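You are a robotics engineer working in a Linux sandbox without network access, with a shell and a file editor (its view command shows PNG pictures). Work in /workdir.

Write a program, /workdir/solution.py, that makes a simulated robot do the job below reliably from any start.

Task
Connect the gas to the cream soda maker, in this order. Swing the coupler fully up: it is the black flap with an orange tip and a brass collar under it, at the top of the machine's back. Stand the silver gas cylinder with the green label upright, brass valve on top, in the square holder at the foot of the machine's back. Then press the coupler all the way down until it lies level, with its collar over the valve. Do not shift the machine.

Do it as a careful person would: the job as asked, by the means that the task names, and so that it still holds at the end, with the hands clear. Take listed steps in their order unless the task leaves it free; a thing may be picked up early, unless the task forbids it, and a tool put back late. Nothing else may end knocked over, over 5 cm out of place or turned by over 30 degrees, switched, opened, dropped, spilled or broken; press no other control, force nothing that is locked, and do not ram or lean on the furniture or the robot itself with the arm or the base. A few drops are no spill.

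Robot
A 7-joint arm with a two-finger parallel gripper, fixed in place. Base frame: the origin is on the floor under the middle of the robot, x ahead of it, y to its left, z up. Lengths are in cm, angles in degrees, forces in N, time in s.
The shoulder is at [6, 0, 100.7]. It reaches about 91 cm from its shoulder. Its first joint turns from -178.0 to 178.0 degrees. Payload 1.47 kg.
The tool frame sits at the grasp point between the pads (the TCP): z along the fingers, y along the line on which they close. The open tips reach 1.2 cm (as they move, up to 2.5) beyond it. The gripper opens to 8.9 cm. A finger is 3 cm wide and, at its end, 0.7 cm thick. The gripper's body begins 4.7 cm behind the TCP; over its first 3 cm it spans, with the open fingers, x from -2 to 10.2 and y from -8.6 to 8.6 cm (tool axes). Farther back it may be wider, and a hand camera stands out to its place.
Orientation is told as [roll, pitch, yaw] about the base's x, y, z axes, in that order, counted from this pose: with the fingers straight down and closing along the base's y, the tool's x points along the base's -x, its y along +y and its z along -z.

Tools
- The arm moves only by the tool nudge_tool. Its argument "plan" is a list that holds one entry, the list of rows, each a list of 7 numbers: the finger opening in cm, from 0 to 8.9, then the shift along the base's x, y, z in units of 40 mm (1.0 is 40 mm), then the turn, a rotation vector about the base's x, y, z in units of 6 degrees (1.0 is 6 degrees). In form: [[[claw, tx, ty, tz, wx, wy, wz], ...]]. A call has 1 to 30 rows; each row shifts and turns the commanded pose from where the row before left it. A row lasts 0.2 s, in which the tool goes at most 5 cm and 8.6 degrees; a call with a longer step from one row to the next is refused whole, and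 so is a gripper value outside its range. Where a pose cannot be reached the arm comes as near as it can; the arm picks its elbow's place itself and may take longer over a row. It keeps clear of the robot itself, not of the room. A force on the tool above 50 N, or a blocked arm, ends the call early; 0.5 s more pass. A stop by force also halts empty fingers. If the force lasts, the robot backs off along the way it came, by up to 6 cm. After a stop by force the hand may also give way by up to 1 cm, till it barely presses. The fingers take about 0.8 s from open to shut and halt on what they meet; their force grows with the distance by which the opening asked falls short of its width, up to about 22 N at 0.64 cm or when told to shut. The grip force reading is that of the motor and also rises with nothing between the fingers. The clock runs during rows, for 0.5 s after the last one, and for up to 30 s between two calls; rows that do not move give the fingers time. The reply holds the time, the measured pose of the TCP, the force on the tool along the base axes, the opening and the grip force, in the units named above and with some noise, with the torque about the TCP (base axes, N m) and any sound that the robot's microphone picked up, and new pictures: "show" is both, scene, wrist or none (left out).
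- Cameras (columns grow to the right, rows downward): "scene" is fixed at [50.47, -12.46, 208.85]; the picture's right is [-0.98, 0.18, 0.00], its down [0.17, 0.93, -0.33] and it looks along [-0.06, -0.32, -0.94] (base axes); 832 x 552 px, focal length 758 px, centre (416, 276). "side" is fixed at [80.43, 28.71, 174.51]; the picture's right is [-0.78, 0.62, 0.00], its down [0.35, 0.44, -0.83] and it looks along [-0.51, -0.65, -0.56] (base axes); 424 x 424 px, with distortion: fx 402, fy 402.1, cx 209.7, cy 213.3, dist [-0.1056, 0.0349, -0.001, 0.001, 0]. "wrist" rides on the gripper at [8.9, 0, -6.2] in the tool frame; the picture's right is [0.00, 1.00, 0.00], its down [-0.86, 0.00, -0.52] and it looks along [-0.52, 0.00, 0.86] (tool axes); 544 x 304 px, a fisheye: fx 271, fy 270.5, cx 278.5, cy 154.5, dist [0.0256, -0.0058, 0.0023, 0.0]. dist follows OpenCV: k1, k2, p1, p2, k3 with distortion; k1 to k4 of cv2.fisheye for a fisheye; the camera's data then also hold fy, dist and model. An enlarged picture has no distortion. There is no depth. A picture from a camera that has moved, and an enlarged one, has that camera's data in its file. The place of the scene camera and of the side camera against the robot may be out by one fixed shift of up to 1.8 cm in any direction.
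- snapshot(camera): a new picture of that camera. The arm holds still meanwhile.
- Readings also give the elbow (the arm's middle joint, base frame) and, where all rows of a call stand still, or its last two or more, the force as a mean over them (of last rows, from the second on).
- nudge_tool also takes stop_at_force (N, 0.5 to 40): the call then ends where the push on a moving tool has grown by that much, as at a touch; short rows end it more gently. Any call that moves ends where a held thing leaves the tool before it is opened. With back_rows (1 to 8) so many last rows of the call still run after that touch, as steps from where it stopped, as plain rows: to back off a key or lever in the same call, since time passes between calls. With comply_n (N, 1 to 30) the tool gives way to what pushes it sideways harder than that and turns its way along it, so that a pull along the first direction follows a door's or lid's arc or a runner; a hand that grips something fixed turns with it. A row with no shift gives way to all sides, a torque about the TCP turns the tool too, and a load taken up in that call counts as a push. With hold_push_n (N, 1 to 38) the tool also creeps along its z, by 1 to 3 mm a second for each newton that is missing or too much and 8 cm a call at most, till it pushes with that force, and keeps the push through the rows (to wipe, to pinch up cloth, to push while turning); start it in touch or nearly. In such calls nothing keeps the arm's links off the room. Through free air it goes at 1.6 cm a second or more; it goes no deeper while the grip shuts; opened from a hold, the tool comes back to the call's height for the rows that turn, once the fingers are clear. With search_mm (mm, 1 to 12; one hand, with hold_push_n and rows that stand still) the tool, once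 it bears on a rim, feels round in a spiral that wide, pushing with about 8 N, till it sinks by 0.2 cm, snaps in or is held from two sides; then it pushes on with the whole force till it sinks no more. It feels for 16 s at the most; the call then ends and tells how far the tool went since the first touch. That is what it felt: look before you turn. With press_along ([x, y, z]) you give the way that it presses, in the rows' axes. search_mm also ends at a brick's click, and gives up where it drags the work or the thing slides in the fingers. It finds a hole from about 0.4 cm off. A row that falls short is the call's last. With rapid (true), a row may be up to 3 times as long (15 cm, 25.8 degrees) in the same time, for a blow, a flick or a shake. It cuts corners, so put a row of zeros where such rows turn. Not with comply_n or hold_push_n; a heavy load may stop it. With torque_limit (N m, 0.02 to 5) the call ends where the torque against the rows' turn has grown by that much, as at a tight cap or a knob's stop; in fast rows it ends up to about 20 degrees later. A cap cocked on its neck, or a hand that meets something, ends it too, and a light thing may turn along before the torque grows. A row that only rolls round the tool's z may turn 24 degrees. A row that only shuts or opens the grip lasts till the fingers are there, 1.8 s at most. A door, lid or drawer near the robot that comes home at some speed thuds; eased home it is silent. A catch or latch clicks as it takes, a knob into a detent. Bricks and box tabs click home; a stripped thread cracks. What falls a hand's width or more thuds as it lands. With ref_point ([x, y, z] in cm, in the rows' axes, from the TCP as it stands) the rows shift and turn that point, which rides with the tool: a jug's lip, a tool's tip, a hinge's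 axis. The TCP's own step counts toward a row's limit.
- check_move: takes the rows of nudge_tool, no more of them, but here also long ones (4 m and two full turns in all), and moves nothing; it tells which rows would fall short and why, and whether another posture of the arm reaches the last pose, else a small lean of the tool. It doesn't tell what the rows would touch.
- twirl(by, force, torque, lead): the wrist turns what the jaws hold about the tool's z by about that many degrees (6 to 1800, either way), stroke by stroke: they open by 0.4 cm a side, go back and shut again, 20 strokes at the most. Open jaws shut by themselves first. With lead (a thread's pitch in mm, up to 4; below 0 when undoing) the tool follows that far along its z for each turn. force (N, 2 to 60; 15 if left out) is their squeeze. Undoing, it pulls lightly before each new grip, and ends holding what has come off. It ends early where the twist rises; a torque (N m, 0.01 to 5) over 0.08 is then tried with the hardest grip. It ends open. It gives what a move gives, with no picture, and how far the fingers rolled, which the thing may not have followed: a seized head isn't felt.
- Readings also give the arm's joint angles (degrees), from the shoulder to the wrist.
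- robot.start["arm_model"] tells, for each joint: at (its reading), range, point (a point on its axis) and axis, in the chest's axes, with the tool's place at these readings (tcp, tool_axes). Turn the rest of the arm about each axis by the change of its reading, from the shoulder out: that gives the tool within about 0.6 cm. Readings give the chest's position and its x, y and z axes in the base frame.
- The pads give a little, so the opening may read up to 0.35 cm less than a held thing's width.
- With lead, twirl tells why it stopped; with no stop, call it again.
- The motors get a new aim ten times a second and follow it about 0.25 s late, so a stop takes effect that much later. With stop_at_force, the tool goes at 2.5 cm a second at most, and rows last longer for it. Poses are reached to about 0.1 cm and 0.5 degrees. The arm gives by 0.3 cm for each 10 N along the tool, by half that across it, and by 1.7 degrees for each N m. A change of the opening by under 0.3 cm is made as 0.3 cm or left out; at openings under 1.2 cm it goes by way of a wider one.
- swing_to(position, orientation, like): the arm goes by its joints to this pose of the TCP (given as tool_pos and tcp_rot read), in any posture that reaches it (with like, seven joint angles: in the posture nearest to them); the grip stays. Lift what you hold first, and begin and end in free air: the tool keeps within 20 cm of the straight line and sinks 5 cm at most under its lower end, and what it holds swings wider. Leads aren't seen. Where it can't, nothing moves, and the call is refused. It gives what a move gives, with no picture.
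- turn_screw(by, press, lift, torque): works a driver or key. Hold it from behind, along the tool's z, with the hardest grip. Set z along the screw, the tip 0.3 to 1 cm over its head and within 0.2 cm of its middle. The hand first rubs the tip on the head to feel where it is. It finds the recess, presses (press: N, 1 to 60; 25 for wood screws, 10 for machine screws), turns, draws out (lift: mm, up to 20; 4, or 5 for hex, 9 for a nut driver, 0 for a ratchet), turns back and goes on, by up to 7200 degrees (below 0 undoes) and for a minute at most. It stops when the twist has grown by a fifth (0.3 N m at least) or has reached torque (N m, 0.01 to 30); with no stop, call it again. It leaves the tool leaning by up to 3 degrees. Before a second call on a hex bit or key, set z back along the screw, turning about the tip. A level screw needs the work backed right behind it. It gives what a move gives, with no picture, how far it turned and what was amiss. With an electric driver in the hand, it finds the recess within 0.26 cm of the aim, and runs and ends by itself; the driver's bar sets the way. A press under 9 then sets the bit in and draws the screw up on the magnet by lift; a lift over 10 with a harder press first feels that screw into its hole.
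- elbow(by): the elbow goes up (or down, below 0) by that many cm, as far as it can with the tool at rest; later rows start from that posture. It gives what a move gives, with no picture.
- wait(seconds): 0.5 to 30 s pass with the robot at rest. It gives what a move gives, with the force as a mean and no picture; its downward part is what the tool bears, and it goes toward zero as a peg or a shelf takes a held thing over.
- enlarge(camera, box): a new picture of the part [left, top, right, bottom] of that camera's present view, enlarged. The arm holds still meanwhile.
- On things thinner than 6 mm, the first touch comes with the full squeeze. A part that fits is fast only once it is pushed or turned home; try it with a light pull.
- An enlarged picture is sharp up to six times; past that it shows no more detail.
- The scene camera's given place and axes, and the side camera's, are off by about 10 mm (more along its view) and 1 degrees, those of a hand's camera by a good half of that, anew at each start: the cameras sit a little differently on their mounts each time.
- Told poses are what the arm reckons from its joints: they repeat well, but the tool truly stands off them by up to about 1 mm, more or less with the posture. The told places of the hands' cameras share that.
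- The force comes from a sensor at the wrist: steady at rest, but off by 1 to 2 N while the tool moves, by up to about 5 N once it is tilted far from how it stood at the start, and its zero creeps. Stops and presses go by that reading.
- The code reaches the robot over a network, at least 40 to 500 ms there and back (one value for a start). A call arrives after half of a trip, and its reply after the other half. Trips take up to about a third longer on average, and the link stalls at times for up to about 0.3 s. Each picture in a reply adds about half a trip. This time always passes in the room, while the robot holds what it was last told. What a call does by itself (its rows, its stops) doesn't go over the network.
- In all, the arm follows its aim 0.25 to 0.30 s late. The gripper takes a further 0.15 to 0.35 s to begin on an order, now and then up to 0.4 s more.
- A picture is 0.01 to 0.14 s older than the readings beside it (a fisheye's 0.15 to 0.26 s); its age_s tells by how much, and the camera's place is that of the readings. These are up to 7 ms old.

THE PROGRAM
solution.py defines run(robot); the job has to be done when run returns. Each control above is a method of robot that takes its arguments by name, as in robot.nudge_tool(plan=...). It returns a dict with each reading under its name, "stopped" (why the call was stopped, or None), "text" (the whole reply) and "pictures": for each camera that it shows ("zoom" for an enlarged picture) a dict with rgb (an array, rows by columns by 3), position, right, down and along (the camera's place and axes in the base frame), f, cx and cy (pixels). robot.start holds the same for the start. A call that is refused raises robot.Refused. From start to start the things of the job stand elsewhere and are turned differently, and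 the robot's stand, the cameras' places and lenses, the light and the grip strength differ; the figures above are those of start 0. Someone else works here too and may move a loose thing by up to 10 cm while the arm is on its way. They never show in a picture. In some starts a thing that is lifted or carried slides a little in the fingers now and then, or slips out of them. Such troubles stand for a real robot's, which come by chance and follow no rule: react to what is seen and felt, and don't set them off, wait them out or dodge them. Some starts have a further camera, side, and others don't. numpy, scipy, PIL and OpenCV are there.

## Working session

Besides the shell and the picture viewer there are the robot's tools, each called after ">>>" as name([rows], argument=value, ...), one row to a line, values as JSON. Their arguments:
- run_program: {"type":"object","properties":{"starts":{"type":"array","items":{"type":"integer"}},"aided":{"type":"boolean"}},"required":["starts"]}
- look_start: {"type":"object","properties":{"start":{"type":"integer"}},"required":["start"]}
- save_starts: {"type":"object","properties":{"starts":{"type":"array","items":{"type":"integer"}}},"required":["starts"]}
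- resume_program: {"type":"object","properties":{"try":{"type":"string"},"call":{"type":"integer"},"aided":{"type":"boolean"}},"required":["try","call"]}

Start 0 reads:
time_s: 0.0
tool_pos: [31.18, 8.89, 122.95]
tcp_rot: [0.0, 0.0, 0.0]
force: [0.0, 0.0, 0.0]
torque: [0.0, 0.0, 0.0]
width: 8.88
grip_force: 0.0
joint angles: [52.8, -33.4, -17.7, 100.2, -10.4, 111.6, -145.9]
elbow: [-0.0, -10.49, 127.89]
chest position: [-0.01, 0.02, 100.71]
chest axes: [[1.0, 0.0, 0.0], [0.0, 1.0, 0.0], [0.0, 0.0, 1.0]]
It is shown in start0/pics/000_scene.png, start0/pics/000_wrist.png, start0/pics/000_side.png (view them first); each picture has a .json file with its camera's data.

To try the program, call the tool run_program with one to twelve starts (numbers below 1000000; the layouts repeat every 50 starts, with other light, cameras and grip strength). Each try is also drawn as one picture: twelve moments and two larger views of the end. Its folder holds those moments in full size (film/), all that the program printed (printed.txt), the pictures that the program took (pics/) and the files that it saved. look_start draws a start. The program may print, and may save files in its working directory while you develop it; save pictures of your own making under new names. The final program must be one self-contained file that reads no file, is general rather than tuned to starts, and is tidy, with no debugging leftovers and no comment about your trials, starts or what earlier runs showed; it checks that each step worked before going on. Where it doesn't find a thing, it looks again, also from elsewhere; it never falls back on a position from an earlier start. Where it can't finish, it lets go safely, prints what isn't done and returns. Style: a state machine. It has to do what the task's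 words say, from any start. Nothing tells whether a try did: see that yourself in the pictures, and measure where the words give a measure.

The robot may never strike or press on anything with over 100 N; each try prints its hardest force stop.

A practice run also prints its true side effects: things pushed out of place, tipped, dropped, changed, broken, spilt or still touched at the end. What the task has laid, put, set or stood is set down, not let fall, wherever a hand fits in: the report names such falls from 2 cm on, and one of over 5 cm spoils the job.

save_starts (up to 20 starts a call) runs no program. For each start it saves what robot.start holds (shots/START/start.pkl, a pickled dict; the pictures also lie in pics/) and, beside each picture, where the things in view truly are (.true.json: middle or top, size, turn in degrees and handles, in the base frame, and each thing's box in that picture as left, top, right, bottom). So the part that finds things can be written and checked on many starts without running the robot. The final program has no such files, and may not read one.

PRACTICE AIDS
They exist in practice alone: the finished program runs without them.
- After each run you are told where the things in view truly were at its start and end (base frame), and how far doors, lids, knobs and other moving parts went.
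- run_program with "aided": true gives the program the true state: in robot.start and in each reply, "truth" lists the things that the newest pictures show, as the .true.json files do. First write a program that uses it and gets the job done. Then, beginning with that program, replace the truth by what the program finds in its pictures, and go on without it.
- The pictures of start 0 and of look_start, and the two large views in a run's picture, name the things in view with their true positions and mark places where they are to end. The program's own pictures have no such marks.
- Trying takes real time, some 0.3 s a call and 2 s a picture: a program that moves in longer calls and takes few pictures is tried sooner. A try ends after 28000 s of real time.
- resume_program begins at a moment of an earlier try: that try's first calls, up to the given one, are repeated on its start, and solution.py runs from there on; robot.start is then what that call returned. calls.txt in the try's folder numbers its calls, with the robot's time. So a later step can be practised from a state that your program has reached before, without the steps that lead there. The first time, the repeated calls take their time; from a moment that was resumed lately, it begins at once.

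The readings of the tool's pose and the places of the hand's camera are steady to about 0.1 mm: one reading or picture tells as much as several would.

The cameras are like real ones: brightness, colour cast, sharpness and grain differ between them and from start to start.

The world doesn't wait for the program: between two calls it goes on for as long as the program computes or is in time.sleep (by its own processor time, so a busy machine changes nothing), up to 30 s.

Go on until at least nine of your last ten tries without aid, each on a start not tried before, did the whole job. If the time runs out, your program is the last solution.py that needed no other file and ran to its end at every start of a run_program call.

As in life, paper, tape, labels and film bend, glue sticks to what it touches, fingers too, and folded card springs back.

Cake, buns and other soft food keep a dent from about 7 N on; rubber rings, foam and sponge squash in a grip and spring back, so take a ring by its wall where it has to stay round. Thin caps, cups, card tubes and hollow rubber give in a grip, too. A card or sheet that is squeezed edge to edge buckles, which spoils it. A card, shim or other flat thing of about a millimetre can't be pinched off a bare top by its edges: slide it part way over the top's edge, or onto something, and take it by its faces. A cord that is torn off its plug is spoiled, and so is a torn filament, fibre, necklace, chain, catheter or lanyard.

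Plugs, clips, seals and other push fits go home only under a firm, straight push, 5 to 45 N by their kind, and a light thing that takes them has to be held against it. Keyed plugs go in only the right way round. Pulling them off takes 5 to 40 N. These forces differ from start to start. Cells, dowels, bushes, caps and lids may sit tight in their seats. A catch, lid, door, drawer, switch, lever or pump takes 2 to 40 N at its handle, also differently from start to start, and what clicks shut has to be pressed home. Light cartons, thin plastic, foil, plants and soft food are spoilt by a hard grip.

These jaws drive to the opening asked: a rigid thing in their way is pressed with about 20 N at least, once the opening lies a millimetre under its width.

```bash
cd /workdir; ls -laR . | head -50; cat start0/pics/*.json; nproc; python3 -V
```

```text
.:
total 16
drwxr-xr-x  4 agent agent 4096 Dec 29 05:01 .
drwxr-xr-x 22 root  root  4096 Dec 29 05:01 ..
drwxr-xr-x  2 agent agent 4096 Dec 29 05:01 pics
drwxr-xr-x  3 agent agent 4096 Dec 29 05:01 start0

./pics:
total 8
drwxr-xr-x 2 agent agent 4096 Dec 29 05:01 .
drwxr-xr-x 4 agent agent 4096 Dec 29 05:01 ..

./start0:
total 12
drwxr-xr-x 3 agent agent 4096 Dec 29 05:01 .
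drwxr-xr-x 4 agent agent 4096 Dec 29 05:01 ..
drwxr-xr-x 2 agent agent 4096 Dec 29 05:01 pics

./start0/pics:
total 1260
drwxr-xr-x 2 agent agent   4096 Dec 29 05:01 .
drwxr-xr-x 3 agent agent   4096 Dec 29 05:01 ..
-rw-r--r-- 1 agent agent    193 Jan  1  1970 000_scene.json
-rw-r--r-- 1 agent agent 715049 Jan  1  1970 000_scene.png
-rw-r--r-- 1 agent agent    273 Jan  1  1970 000_side.json
-rw-r--r-- 1 agent agent 284359 Jan  1  1970 000_side.png
-rw-r--r-- 1 agent agent    265 Jan  1  1970 000_wrist.json
-rw-r--r-- 1 agent agent 263489 Jan  1  1970 000_wrist.png
{"position": [50.47, -12.46, 208.85], "right": [-0.984, 0.178, 0.0], "down": [0.1681, 0.9293, -0.329], "along": [-0.0585, -0.3237, -0.9443], "f": 758.3, "cx": 416.0, "cy": 276.0, "age_s": 0.07}{"position": [80.43, 28.71, 174.51], "right": [-0.7848, 0.6198, 0.0], "down": [0.3495, 0.4425, -0.8259], "along": [-0.5119, -0.6481, -0.5639], "f": 402.0, "cx": 209.7, "cy": 213.3, "fy": 402.1, "dist": [-0.1056, 0.0349, -0.001, 0.001, 0], "model": "radial", "age_s": 0.069}{"position": [22.39, 8.88, 129.13], "right": [0.0013, 1.0, 0.0009], "down": [0.8562, -0.0015, 0.5167], "along": [0.5167, 0.0001, -0.8562], "f": 271.0, "cx": 278.5, "cy": 154.5, "fy": 270.5, "dist": [0.0256, -0.0058, 0.0023, 0.0], "model": "fisheye", "age_s": 0.226}2
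Python 3.13.15
```

View /workdir/start0/pics/000_scene.png

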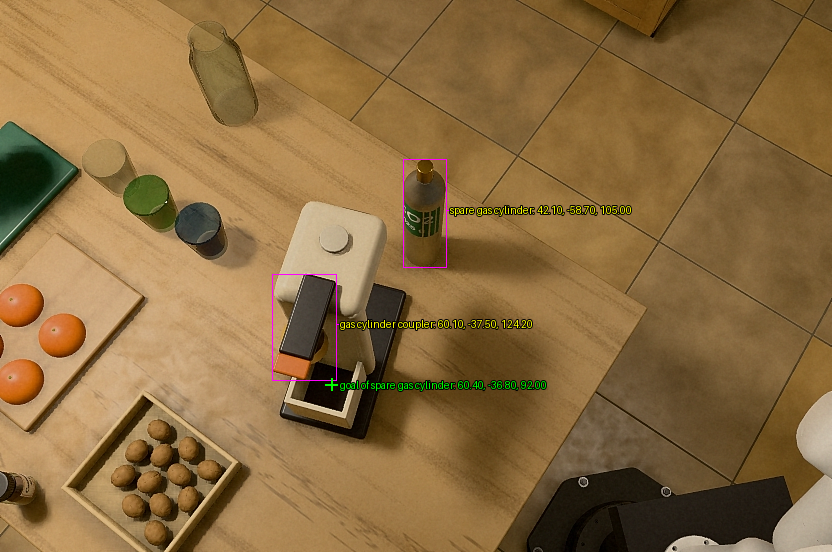

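View /workdir/start0/pics/000_wrist.png

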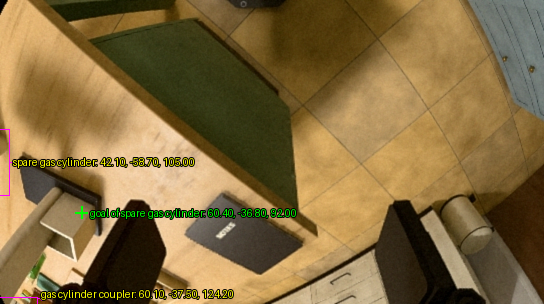

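View /workdir/start0/pics/000_side.png

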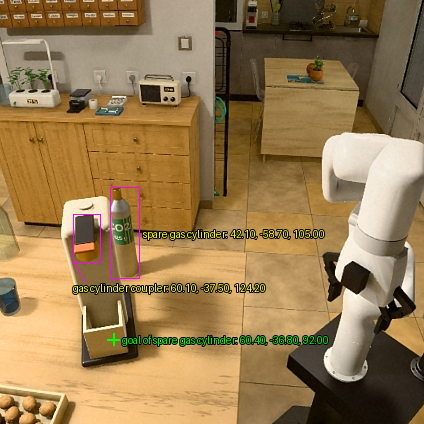

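>>> save_starts(starts=[0,1,2,3,4,5,6,7,8,9,10,11,12,13,14,15,16,17,18,19])

```text
shots/0: start.pkl, pics/000_scene.true.json, pics/000_wrist.true.json, pics/000_side.true.json
shots/1: start.pkl, pics/000_scene.true.json, pics/000_wrist.true.json, pics/000_side.true.json
shots/2: start.pkl, pics/000_scene.true.json, pics/000_wrist.true.json, pics/000_side.true.json
shots/3: start.pkl, pics/000_scene.true.json, pics/000_wrist.true.json, pics/000_side.true.json
shots/4: start.pkl, pics/000_scene.true.json, pics/000_wrist.true.json, pics/000_side.true.json
shots/5: start.pkl, pics/000_scene.true.json, pics/000_wrist.true.json, pics/000_side.true.json
shots/6: start.pkl, pics/000_scene.true.json, pics/000_wrist.true.json, pics/000_side.true.json
shots/7: start.pkl, pics/000_scene.true.json, pics/000_wrist.true.json, pics/000_side.true.json
shots/8: start.pkl, pics/000_scene.true.json, pics/000_wrist.true.json, pics/000_side.true.json
shots/9: start.pkl, pics/000_scene.true.json, pics/000_wrist.true.json, pics/000_side.true.json
shots/10: start.pkl, pics/000_scene.true.json, pics/000_wrist.true.json, pics/000_side.true.json
shots/11: start.pkl, pics/000_scene.true.json, pics/000_wrist.true.json, pics/000_side.true.json
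shots/12: start.pkl, pics/000_scene.true.json, pics/000_wrist.true.json, pics/000_side.true.json
shots/13: start.pkl, pics/000_scene.true.json, pics/000_wrist.true.json, pics/000_side.true.json
shots/14: start.pkl, pics/000_scene.true.json, pics/000_wrist.true.json, pics/000_side.true.json
shots/15: start.pkl, pics/000_scene.true.json, pics/000_wrist.true.json, pics/000_side.true.json
shots/16: start.pkl, pics/000_scene.true.json, pics/000_wrist.true.json, pics/000_side.true.json
shots/17: start.pkl, pics/000_scene.true.json, pics/000_wrist.true.json, pics/000_side.true.json
shots/18: start.pkl, pics/000_scene.true.json, pics/000_wrist.true.json, pics/000_side.true.json
shots/19: start.pkl, pics/000_scene.true.json, pics/000_wrist.true.json, pics/000_side.true.json
```

>>> look_start(start=1)

```text
time_s: 0.0
tool_pos: [32.68, -2.02, 122.96]
tcp_rot: [0.1, 0.0, -0.1]
force: [0.0, 0.0, 0.0]
torque: [0.0, 0.0, 0.0]
width: 8.88
grip_force: 0.1
joint angles: [49.7, -38.1, -26.5, 99.4, -17.6, 114.6, -159.1]
elbow: [-1.52, -12.49, 126.68]
chest position: [0.0, -0.0, 100.7]
chest axes: [[1.0, 0.0, 0.0], [0.0, 1.0, 0.0], [0.0, 0.0, 1.0]]
pictures: runs/002_start1/pics/000_scene.png, runs/002_start1/pics/000_wrist.png, runs/002_start1/pics/000_side.png
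```

```bash
cd /workdir; ls -R shots/0 runs; cat shots/0/pics/*.true.json; python3 -c "
import pickle
d=pickle.load(open('shots/0/start.pkl','rb'))
for k,v in d.items():
    if k=='pictures':
        for c,p in v.items(): print(c,{a:(b.shape if a=='rgb' else b) for a,b in p.items()})
    else: print(k,repr(v))
"
```

```text
runs:
002_start1

runs/002_start1:
pics

runs/002_start1/pics:
000_scene.json
000_scene.png
000_side.json
000_side.png
000_wrist.json
000_wrist.png

shots/0:
pics
start.pkl

shots/0/pics:
000_scene.json
000_scene.png
000_scene.true.json
000_side.json
000_side.png
000_side.true.json
000_wrist.json
000_wrist.png
000_wrist.true.json
{"time_s": 0.0, "things": [{"name": "gas cylinder coupler", "centre": [60.1, -37.5, 124.2], "handles": [[59.8, -38.1, 125.4]], "moves": "turns", "axis": [0.91, -0.42, 0.0], "pivot": [57.7, -42.6, 125.7], "now": -3.0, "shut_open": [-3.0, 110.0], "box": [272, 274, 336, 380]}, {"name": "spare gas cylinder", "centre": [42.1, -58.7, 105.0], "size": [6.0, 6.0, 30.0], "yaw": 133.0, "tilt": 0, "foot_top_z": [90.0, 120.0], "box": [403, 159, 446, 267]}, {"name": "gas cylinder bay", "top": [60.4, -36.8, 92.0], "size": [7.2, 7.2], "yaw": -25.0}]}{"time_s": 0.0, "things": [{"name": "gas cylinder coupler", "centre": [60.1, -37.5, 124.2], "handles": [[59.8, -38.1, 125.4]], "moves": "turns", "axis": [0.91, -0.42, 0.0], "pivot": [57.7, -42.6, 125.7], "now": -3.0, "shut_open": [-3.0, 110.0], "box": [73, 214, 100, 262]}, {"name": "spare gas cylinder", "centre": [42.1, -58.7, 105.0], "size": [6.0, 6.0, 30.0], "yaw": 133.0, "tilt": 0, "foot_top_z": [90.0, 120.0], "box": [110, 187, 139, 278]}, {"name": "gas cylinder bay", "top": [60.4, -36.8, 92.0], "size": [7.2, 7.2], "yaw": -25.0}]}{"time_s": 0.0, "things": [{"name": "gas cylinder coupler", "centre":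 [60.1, -37.5, 124.2], "handles": [[59.8, -38.1, 125.4]], "moves": "turns", "axis": [0.91, -0.42, 0.0], "pivot": [57.7, -42.6, 125.7], "now": -3.0, "shut_open": [-3.0, 110.0], "box": [-16, 297, 37, 362]}, {"name": "spare gas cylinder", "centre": [42.1, -58.7, 105.0], "size": [6.0, 6.0, 30.0], "yaw": 133.0, "tilt": 0, "foot_top_z": [90.0, 120.0], "box": [-37, 129, 9, 195]}, {"name": "gas cylinder bay", "top": [60.4, -36.8, 92.0], "size": [7.2, 7.2], "yaw": -25.0}]}stopped None
text 'time_s: 0.0\ntool_pos: [31.18, 8.89, 122.95]\ntcp_rot: [0.0, 0.0, 0.0]\nforce: [0.0, 0.0, 0.0]\ntorque: [0.0, 0.0, 0.0]\nwidth: 8.88\ngrip_force: 0.0\njoint angles: [52.8, -33.4, -17.7, 100.2, -10.4, 111.6, -145.9]\nelbow: [-0.0, -10.49, 127.89]\nchest position: [-0.01, 0.02, 100.71]\nchest axes: [[1.0, 0.0, 0.0], [0.0, 1.0, 0.0], [0.0, 0.0, 1.0]]'
time_s 0.0
tool_pos [31.18, 8.89, 122.95]
tcp_rot [0.0, 0.0, 0.0]
force [0.0, 0.0, 0.0]
torque [0.0, 0.0, 0.0]
width 8.88
grip_force 0.0
joint angles [52.8, -33.4, -17.7, 100.2, -10.4, 111.6, -145.9]
elbow [-0.0, -10.49, 127.89]
chest position [-0.01, 0.02, 100.71]
chest axes [[1.0, 0.0, 0.0], [0.0, 1.0, 0.0], [0.0, 0.0, 1.0]]
scene {'position': array([ 50.47, -12.46, 208.85]), 'right': array([-0.984,  0.178,  0.   ]), 'down': array([ 0.1681,  0.9293, -0.329 ]), 'along': array([-0.0585, -0.3237, -0.9443]), 'f': 758.3, 'cx': 416.0, 'cy': 276.0, 'age_s': 0.07, 'rgb': (552, 832, 3)}
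wrist {'position': array([ 22.39,   8.88, 129.13]), 'right': array([1.3e-03, 1.0e+00, 9.0e-04]), 'down': array([ 0.8562, -0.0015,  0.5167]), 'along': array([ 5.167e-01,  1.000e-04, -8.562e-01]), 'f': 271.0, 'cx': 278.5, 'cy': 154.5, 'fy': 270.5, 'dist': array([ 0.0256, -0.0058,  0.0023,  0.    ]), 'model': 'fisheye', 'age_s': 0.226, 'rgb': (304, 544, 3)}
side {'position': array([ 80.43,  28.71, 174.51]), 'right': array([-0.7848,  0.6198,  0.    ]), 'down': array([ 0.3495,  0.4425, -0.8259]), 'along': array([-0.5119, -0.6481, -0.5639]), 'f': 402.0, 'cx': 209.7, 'cy': 213.3, 'fy': 402.1, 'dist': array([-0.1056,  0.0349, -0.001 ,  0.001 ,  0.    ]), 'model': 'radial', 'age_s': 0.069, 'rgb': (424, 424, 3)}
arm_model {'at': [52.79, -33.39, -17.65, 100.17, -10.36, 111.61, -145.94], 'range': [[-175.0, 175.0], [-116.0, 118.0], [-175.0, 175.0], [-3.0, 181.0], [-175.0, 175.0], [-95.0, 178.0], [-175.0, 175.0]], 'point': [[6.0, 0.0, 0.0], [6.0, 0.0, 0.0], [-3.75, -12.84, 24.46], [0.04, -10.48, 27.22], [24.87, 4.62, 46.94], [24.87, 4.62, 46.94], [31.17, 8.88, 37.24]], 'axis': [[0.0, 0.0, 1.0], [-0.7964, 0.6048, 0.0], [-0.3328, -0.4383, 0.8349], [-0.6057, 0.778, 0.1669], [0.7701, 0.5205, 0.3688], [-0.5599, 0.8286, -0.0002], [0.0007, 0.0002, -1.0]], 'slides': [False, False, False, False, False, False, False], 'tcp': [31.18, 8.88, 22.26], 'tool_axes': [[-1.0, 0.0003, -0.0007], [0.0003, 1.0, 0.0002], [0.0007, 0.0002, -1.0]]}
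```

>>> save_starts(starts=[20,21,22,23,24,25,26,27,28,29])

```text
shots/20: start.pkl, pics/000_scene.true.json, pics/000_wrist.true.json, pics/000_side.true.json
shots/21: start.pkl, pics/000_scene.true.json, pics/000_wrist.true.json, pics/000_side.true.json
shots/22: start.pkl, pics/000_scene.true.json, pics/000_wrist.true.json, pics/000_side.true.json
shots/23: start.pkl, pics/000_scene.true.json, pics/000_wrist.true.json, pics/000_side.true.json
shots/24: start.pkl, pics/000_scene.true.json, pics/000_wrist.true.json, pics/000_side.true.json
shots/25: start.pkl, pics/000_scene.true.json, pics/000_wrist.true.json, pics/000_side.true.json
shots/26: start.pkl, pics/000_scene.true.json, pics/000_wrist.true.json, pics/000_side.true.json
shots/27: start.pkl, pics/000_scene.true.json, pics/000_wrist.true.json, pics/000_side.true.json
shots/28: start.pkl, pics/000_scene.true.json, pics/000_wrist.true.json, pics/000_side.true.json
shots/29: start.pkl, pics/000_scene.true.json, pics/000_wrist.true.json, pics/000_side.true.json
```

```bash
cd /workdir; mkdir -p dev; cat > dev/common.py <<'E'
import pickle, json, numpy as np, cv2, glob, os
def load(s):
    d=pickle.load(open(f'/workdir/shots/{s}/start.pkl','rb'))
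    t={}
    for f in glob.glob(f'/workdir/shots/{s}/pics/*.true.json'):
        for x in json.load(open(f))['things']:
            if x['name'] not in t or 'scene' in f: t[x['name']]=x
    return d,t
def sheet(ims,cols,path,scale=1.0):
    h=max(i.shape[0] for i in ims); w=max(i.shape[1] for i in ims)
    rows=(len(ims)+cols-1)//cols
    S=np.zeros((rows*h,cols*w,3),np.uint8)
    for k,i in enumerate(ims):
        S[(k//cols)*h:(k//cols)*h+i.shape[0],(k%cols)*w:(k%cols)*w+i.shape[1]]=i
    if scale!=1: S=cv2.resize(S,None,fx=scale,fy=scale,interpolation=cv2.INTER_AREA if scale<1 else cv2.INTER_CUBIC)
    cv2.imwrite(path,S[...,::-1])
E
cd dev; python3 -c "
from common import *
ims=[]
for s in range(30):
    d,t=load(s)
    c=t['gas cylinder coupler'];g=t.get('spare gas cylinder');b=t['gas cylinder bay']
    print(s,list(d['pictures']),'tcp',d['tool_pos'],'cam',d['pictures']['scene']['position'],round(d['pictures']['scene']['f']))
    print('   bay',b['top'],b['size'],b['yaw'],'piv',c['pivot'],c['now'],c['shut_open'],'cyl',g['centre'],g['size'],g['tilt'],g['foot_top_z'], [k for k in t if k not in ('gas cylinder coupler','spare gas cylinder','gas cylinder bay')])
    im=d['pictures']['scene']['rgb'].copy(); cv2.putText(im,str(s),(10,40),0,1.4,(255,255,0),3); ims.append(im)
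sheet(ims[:12],3,'a.png',0.75);sheet(ims[12:24],3,'b.png',0.75);sheet(ims[24:],3,'c.png',0.75)
"
```

```text
0 ['scene', 'wrist', 'side'] tcp [31.18, 8.89, 122.95] cam [ 50.47 -12.46 208.85] 758
   bay [60.4, -36.8, 92.0] [7.2, 7.2] -25.0 piv [57.7, -42.6, 125.7] -3.0 [-3.0, 110.0] cyl [42.1, -58.7, 105.0] [6.0, 6.0, 30.0] 0 [90.0, 120.0] []
1 ['scene', 'wrist', 'side'] tcp [32.68, -2.02, 122.96] cam [ 40.73 -19.2  206.26] 758
   bay [60.4, -29.8, 92.0] [7.2, 7.2] -25.0 piv [57.7, -35.6, 125.7] -3.0 [-3.0, 110.0] cyl [47.6, -54.7, 105.0] [6.0, 6.0, 30.0] 0 [90.0, 120.0] ['soda maker']
2 ['scene', 'wrist', 'side'] tcp [32.21, 5.07, 122.95] cam [ 29.59 -21.32 207.49] 758
   bay [49.8, -40.4, 92.0] [7.2, 7.2] -25.0 piv [47.1, -46.2, 125.7] -3.0 [-3.0, 110.0] cyl [21.4, -53.9, 105.0] [6.0, 6.0, 30.0] 0 [90.0, 120.0] ['notebook']
3 ['scene', 'wrist', 'side'] tcp [32.61, -1.7, 122.91] cam [ 41.6  -13.02 207.2 ] 659
   bay [63.8, 1.7, 92.0] [7.2, 7.2] 20.0 piv [65.9, -4.4, 125.7] -3.0 [-3.0, 110.0] cyl [47.0, -14.8, 105.0] [6.0, 6.0, 30.0] 0 [90.0, 120.0] ['soda maker gas button', 'soda maker clamp', 'soda maker']
4 ['scene', 'wrist', 'side'] tcp [32.05, 5.69, 122.94] cam [ 30.82  33.32 209.43] 758
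   bay [43.9, 46.3, 92.0] [7.2, 7.2] 65.0 piv [49.7, 43.5, 125.7] -3.0 [-3.0, 110.0] cyl [40.3, 15.6, 105.0] [6.0, 6.0, 30.0] 0 [90.0, 120.0] ['soda maker gas button', 'soda maker clamp', 'soda maker']
5 ['scene', 'wrist', 'side'] tcp [32.55, 2.48, 122.87] cam [ 21.62   3.81 205.82] 706
   bay [51.0, 46.3, 92.0] [7.2, 7.2] 65.0 piv [56.8, 43.5, 125.7] -3.0 [-3.0, 110.0] cyl [66.5, 10.0, 105.0] [6.0, 6.0, 30.0] 0 [90.0, 120.0] []
6 ['scene', 'wrist', 'side'] tcp [32.57, -2.9, 122.95] cam [ 52.31 -11.05 212.27] 758
   bay [68.8, 1.7, 92.0] [7.2, 7.2] 20.0 piv [70.9, -4.4, 125.7] -3.0 [-3.0, 110.0] cyl [44.9, -30.9, 105.0] [6.0, 6.0, 30.0] 0 [90.0, 120.0] ['soda maker gas button', 'soda maker', 'soda maker clamp']
7 ['scene', 'wrist', 'side'] tcp [32.73, 0.68, 122.87] cam [ 21.13 -26.57 206.77] 758
   bay [46.3, -51.0, 92.0] [7.2, 7.2] -25.0 piv [43.5, -56.8, 125.7] -3.0 [-3.0, 110.0] cyl [6.9, -60.7, 105.0] [6.0, 6.0, 30.0] 0 [90.0, 120.0] ['notebook']
8 ['scene', 'wrist', 'side'] tcp [42.19, 9.28, 122.93] cam [ 35.1  -25.6  206.24] 571
   bay [63.8, -8.3, 92.0] [7.2, 7.2] 20.0 piv [65.9, -14.4, 125.7] -3.0 [-3.0, 110.0] cyl [43.6, -32.5, 105.0] [6.0, 6.0, 30.0] 0 [90.0, 120.0] ['notebook', 'soda maker', 'soda maker gas button', 'soda maker clamp', 'walnut']
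9 ['scene', 'wrist', 'side'] tcp [32.32, 4.64, 122.92] cam [ 17.89 -41.23 209.07] 579
   bay [53.3, -43.9, 92.0] [7.2, 7.2] -25.0 piv [50.6, -49.7, 125.7] -3.0 [-3.0, 110.0] cyl [19.7, -60.8, 105.0] [6.0, 6.0, 30.0] 0 [90.0, 120.0] ['notebook']
10 ['scene', 'wrist', 'side'] tcp [32.59, -2.53, 122.93] cam [ 39.73 -11.68 208.56] 758
   bay [60.4, -29.8, 92.0] [7.2, 7.2] -25.0 piv [57.7, -35.6, 125.7] -3.0 [-3.0, 110.0] cyl [33.9, -53.0, 105.0] [6.0, 6.0, 30.0] 0 [90.0, 120.0] ['soda maker', 'soda maker gas button']
11 ['scene', 'wrist', 'side'] tcp [32.73, 0.53, 122.96] cam [ 32.58   5.83 208.07] 605
   bay [51.0, 39.2, 92.0] [7.2, 7.2] 65.0 piv [56.8, 36.5, 125.7] -3.0 [-3.0, 110.0] cyl [58.8, 4.2, 105.0] [6.0, 6.0, 30.0] 0 [90.0, 120.0] ['soda maker gas button']
12 ['scene', 'wrist', 'side'] tcp [32.23, -5.06, 122.94] cam [ 46.82  11.58 204.63] 758
   bay [68.8, -3.3, 92.0] [7.2, 7.2] 20.0 piv [70.9, -9.4, 125.7] -3.0 [-3.0, 110.0] cyl [52.7, -39.5, 105.0] [6.0, 6.0, 30.0] 0 [90.0, 120.0] ['soda maker gas button', 'soda maker', 'soda maker clamp']
13 ['scene', 'wrist', 'side'] tcp [30.2, 11.28, 122.91] cam [ -4.83  22.09 209.01] 758
   bay [-1.7, 58.8, 92.0] [7.2, 7.2] 110.0 piv [4.4, 60.9, 125.7] -3.0 [-3.0, 110.0] cyl [33.7, 39.6, 105.0] [6.0, 6.0, 30.0] 0 [90.0, 120.0] []
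14 ['scene', 'wrist', 'side'] tcp [32.5, 2.89, 122.93] cam [ 41.78  28.73 207.48] 758
   bay [68.8, 16.7, 92.0] [7.2, 7.2] 20.0 piv [70.9, 10.6, 125.7] -3.0 [-3.0, 110.0] cyl [47.0, -20.7, 105.0] [6.0, 6.0, 30.0] 0 [90.0, 120.0] ['soda maker gas button', 'soda maker clamp', 'soda maker']
15 ['scene', 'wrist', 'side'] tcp [31.67, 7.31, 122.91] cam [  4.26  32.22 212.11] 758
   bay [13.3, 68.8, 92.0] [7.2, 7.2] 110.0 piv [19.4, 70.9, 125.7] -3.0 [-3.0, 110.0] cyl [40.4, 65.7, 105.0] [6.0, 6.0, 30.0] 0 [90.0, 120.0] []
16 ['scene', 'wrist', 'side'] tcp [31.25, 8.8, 122.92] cam [ 11.03  47.7  216.79] 758
   bay [8.3, 73.8, 92.0] [7.2, 7.2] 110.0 piv [14.4, 75.9, 125.7] -3.0 [-3.0, 110.0] cyl [44.4, 70.2, 105.0] [6.0, 6.0, 30.0] 0 [90.0, 120.0] []
17 ['scene', 'wrist', 'side'] tcp [31.79, 7.06, 122.97] cam [ 13.65  45.31 214.39] 758
   bay [13.3, 68.8, 92.0] [7.2, 7.2] 110.0 piv [19.4, 70.9, 125.7] -3.0 [-3.0, 110.0] cyl [43.9, 65.1, 105.0] [6.0, 6.0, 30.0] 0 [90.0, 120.0] []
18 ['scene', 'wrist', 'side'] tcp [32.73, 1.25, 122.95] cam [  9.1  -26.62 204.31] 706
   bay [46.3, -51.0, 92.0] [7.2, 7.2] -25.0 piv [43.5, -56.8, 125.7] -3.0 [-3.0, 110.0] cyl [19.0, -64.6, 105.0] [6.0, 6.0, 30.0] 0 [90.0, 120.0] ['notebook']
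19 ['scene', 'wrist', 'side'] tcp [32.26, -4.84, 122.98] cam [ 15.9  -41.92 207.45] 758
   bay [32.1, -58.1, 92.0] [7.2, 7.2] -25.0 piv [29.4, -63.9, 125.7] -3.0 [-3.0, 110.0] cyl [7.4, -75.9, 105.0] [6.0, 6.0, 30.0] 0 [90.0, 120.0] ['notebook']
20 ['scene', 'wrist', 'side'] tcp [32.4, 4.01, 122.9] cam [ 32.11  45.83 214.17] 710
   bay [18.3, 63.8, 92.0] [7.2, 7.2] 110.0 piv [24.4, 65.9, 125.7] -3.0 [-3.0, 110.0] cyl [50.6, 40.6, 105.0] [6.0, 6.0, 30.0] 0 [90.0, 120.0] []
21 ['scene', 'wrist', 'side'] tcp [31.28, 8.71, 122.93] cam [ 22.91  10.91 210.25] 758
   bay [36.8, 53.3, 92.0] [7.2, 7.2] 65.0 piv [42.6, 50.6, 125.7] -3.0 [-3.0, 110.0] cyl [45.5, 13.8, 105.0] [6.0, 6.0, 30.0] 0 [90.0, 120.0] ['soda maker gas button', 'soda maker clamp']
22 ['scene', 'wrist', 'side'] tcp [32.12, 5.28, 122.89] cam [ 22.69  35.81 207.96] 758
   bay [40.4, 42.7, 92.0] [7.2, 7.2] 65.0 piv [46.2, 40.0, 125.7] -3.0 [-3.0, 110.0] cyl [39.2, 11.8, 105.0] [6.0, 6.0, 30.0] 0 [90.0, 120.0] ['soda maker gas button', 'soda maker clamp', 'soda maker']
23 ['scene', 'wrist', 'side'] tcp [32.58, -2.83, 122.92] cam [ 40.68 -21.09 207.56] 679
   bay [63.8, 1.7, 92.0] [7.2, 7.2] 20.0 piv [65.9, -4.4, 125.7] -3.0 [-3.0, 110.0] cyl [54.5, -29.0, 105.0] [6.0, 6.0, 30.0] 0 [90.0, 120.0] ['soda maker gas button', 'soda maker clamp', 'soda maker']
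24 ['scene', 'wrist', 'side'] tcp [32.54, 2.77, 122.98] cam [ 24.34 -28.49 207.56] 758
   bay [46.3, -43.9, 92.0] [7.2, 7.2] -25.0 piv [43.5, -49.7, 125.7] -3.0 [-3.0, 110.0] cyl [10.2, -52.0, 105.0] [6.0, 6.0, 30.0] 0 [90.0, 120.0] ['notebook']
25 ['scene', 'wrist', 'side'] tcp [31.15, 9.0, 122.94] cam [ 39.32  10.89 205.91] 706
   bay [36.8, 53.3, 92.0] [7.2, 7.2] 65.0 piv [42.6, 50.6, 125.7] -3.0 [-3.0, 110.0] cyl [49.0, 24.4, 105.0] [6.0, 6.0, 30.0] 0 [90.0, 120.0] ['soda maker gas button', 'soda maker clamp']
26 ['scene', 'wrist', 'side'] tcp [31.61, 7.75, 122.96] cam [ 45.24  -1.41 204.35] 758
   bay [53.3, -36.8, 92.0] [7.2, 7.2] -25.0 piv [50.6, -42.6, 125.7] -3.0 [-3.0, 110.0] cyl [20.6, -37.5, 105.0] [6.0, 6.0, 30.0] 0 [90.0, 120.0] ['notebook']Traceback (most recent call last):
  File "<string>", line 6, in <module>
    c=t['gas cylinder coupler'];g=t.get('spare gas cylinder');b=t['gas cylinder bay']
                                                                ~^^^^^^^^^^^^^^^^^^^^
KeyError: 'gas cylinder bay'
```

View /workdir/dev/a.png

```text
The path /workdir/dev/a.png does not exist. Please provide a valid path.
```

```bash
cd /workdir/dev; python3 -c "
from common import *
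ims=[]
for s in range(30):
    d,t=load(s)
    if s>=27: print(s,list(d['pictures']),d['pictures']['scene']['position'],t)
    if s==3: print(t)
    im=d['pictures']['scene']['rgb'].copy(); cv2.putText(im,str(s),(10,40),0,1.4,(255,255,0),3); ims.append(im)
sheet(ims[:12],3,'a.png',0.75);sheet(ims[12:24],3,'b.png',0.75);sheet(ims[24:],3,'c.png',0.75)
"
```

```text
{'gas cylinder coupler': {'name': 'gas cylinder coupler', 'centre': [64.0, 0.9, 124.2], 'handles': [[64.2, 0.3, 125.4]], 'moves': 'turns', 'axis': [0.94, 0.34, 0.0], 'pivot': [65.9, -4.4, 125.7], 'now': -3.0, 'shut_open': [-3.0, 110.0], 'box': [399, 153, 495, 206]}, 'spare gas cylinder': {'name': 'spare gas cylinder', 'centre': [47.0, -14.8, 105.0], 'size': [6.0, 6.0, 30.0], 'yaw': 41.0, 'tilt': 0, 'foot_top_z': [90.0, 120.0], 'box': [432, 339, 477, 381]}, 'gas cylinder bay': {'name': 'gas cylinder bay', 'top': [63.8, 1.7, 92.0], 'size': [7.2, 7.2], 'yaw': 20.0}, 'soda maker gas button': {'name': 'soda maker gas button', 'centre': [68.0, -10.0, 125.4], 'handles': [[68.0, -10.0, 125.7]], 'moves': 'slides', 'axis': [0.0, 0.0, -1.0], 'now': -0.0, 'shut_open': [0.0, 0.4], 'box': [515, 191, 543, 219]}, 'soda maker clamp': {'name': 'soda maker clamp', 'centre': [68.2, -10.6, 117.7], 'handles': [[70.2, -16.1, 117.5]], 'moves': 'slides', 'axis': [0.0, 0.0, -1.0], 'now': 0.02, 'shut_open': [0.0, 3.8], 'box': [555, 218, 575, 249]}, 'soda maker': {'name': 'soda maker', 'centre': [66.1, -4.8, 107.5], 'size': [14.0, 25.0, 35.0], 'yaw': 20.0, 'tilt': 0, 'foot_top_z': [90.0, 125.0], 'box': [393, 156, 570, 303]}}
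27 ['scene', 'wrist', 'side'] [ 24.93 -27.16 208.33] {'gas cylinder coupler': {'name': 'gas cylinder coupler', 'centre': [69.0, 5.9, 124.2], 'handles': [[69.2, 5.3, 125.4]], 'moves': 'turns', 'axis': [0.94, 0.34, 0.0], 'pivot': [70.9, 0.6, 125.7], 'now': -3.0, 'shut_open': [-3.0, 110.0], 'box': [406, 156, 471, 196]}, 'spare gas cylinder': {'name': 'spare gas cylinder', 'centre': [44.6, -27.4, 105.0], 'size': [6.0, 6.0, 30.0], 'yaw': -95.0, 'tilt': 0, 'foot_top_z': [90.0, 120.0], 'box': [457, 381, 500, 428]}, 'soda maker gas button': {'name': 'soda maker gas button', 'centre': [73.0, -5.0, 125.4], 'handles': [[73.0, -5.0, 125.7]], 'moves': 'slides', 'axis': [0.0, 0.0, -1.0], 'now': -0.0, 'shut_open': [0.0, 0.4], 'box': [484, 184, 503, 201]}, 'soda maker clamp': {'name': 'soda maker clamp', 'centre': [73.2, -5.6, 117.7], 'handles': [[75.2, -11.1, 117.5]], 'moves': 'slides', 'axis': [0.0, 0.0, -1.0], 'now': 0.02, 'shut_open': [0.0, 3.8], 'box': [473, 213, 526, 234]}, 'soda maker': {'name': 'soda maker', 'centre': [71.1, 0.2, 107.5], 'size': [14.0, 25.0, 35.0], 'yaw': 20.0, 'tilt': 0, 'foot_top_z': [90.0, 125.0], 'box': [398, 164, 523, 300]}}
28 ['scene', 'wrist', 'side'] [ 12.35 -56.31 203.79] {'gas cylinder coupler': {'name': 'gas cylinder coupler', 'centre': [45.9, -51.7, 124.2], 'handles': [[45.7, -52.3, 125.4]], 'moves': 'turns', 'axis': [0.91, -0.42, 0.0], 'pivot': [43.5, -56.8, 125.7], 'now': -3.0, 'shut_open': [-3.0, 110.0], 'box': [421, 157, 521, 242]}, 'spare gas cylinder': {'name': 'spare gas cylinder', 'centre': [30.1, -75.9, 105.0], 'size': [6.0, 6.0, 30.0], 'yaw': 99.0, 'tilt': 0, 'foot_top_z': [90.0, 120.0], 'box': [563, 380, 646, 447]}, 'gas cylinder bay': {'name': 'gas cylinder bay', 'top': [46.3, -51.0, 92.0], 'size': [7.2, 7.2], 'yaw': -25.0}, 'notebook':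 {'name': 'notebook', 'centre': [53.0, -12.7, 90.6], 'size': [15.5, 21.0, 1.3], 'yaw': 139.0, 'tilt': 0, 'foot_top_z': [90.0, 91.3], 'box': [174, 115, 313, 257]}}
29 ['scene', 'wrist', 'side'] [ 42.47  -2.93 207.11] {'gas cylinder coupler': {'name': 'gas cylinder coupler', 'centre': [64.0, 10.9, 124.2], 'handles': [[64.2, 10.3, 125.4]], 'moves': 'turns', 'axis': [0.94, 0.34, 0.0], 'pivot': [65.9, 5.6, 125.7], 'now': -3.0, 'shut_open': [-3.0, 110.0], 'box': [388, 155, 499, 224]}, 'spare gas cylinder': {'name': 'spare gas cylinder', 'centre': [47.7, -6.1, 105.0], 'size': [6.0, 6.0, 30.0], 'yaw': 97.0, 'tilt': 0, 'foot_top_z': [90.0, 120.0], 'box': [421, 378, 474, 428]}, 'gas cylinder bay': {'name': 'gas cylinder bay', 'top': [63.8, 11.7, 92.0], 'size': [7.2, 7.2], 'yaw': 20.0}, 'soda maker gas button': {'name': 'soda maker gas button', 'centre': [68.0, 0.0, 125.4], 'handles': [[68.0, 0.0, 125.7]], 'moves': 'slides', 'axis': [0.0, 0.0, -1.0], 'now': -0.0, 'shut_open': [0.0, 0.4], 'box': [520, 210, 553, 242]}, 'soda maker clamp': {'name': 'soda maker clamp', 'centre': [68.2, -0.6, 117.7], 'handles': [[70.2, -6.1, 117.5]], 'moves': 'slides', 'axis': [0.0, 0.0, -1.0], 'now': 0.02, 'shut_open': [0.0, 3.8], 'box': [564, 245, 589, 281]}, 'soda maker': {'name': 'soda maker', 'centre': [66.1, 5.2, 107.5], 'size': [14.0, 25.0, 35.0], 'yaw': 20.0, 'tilt': 0, 'foot_top_z': [90.0, 125.0], 'box': [377, 165, 586, 340]}}
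```

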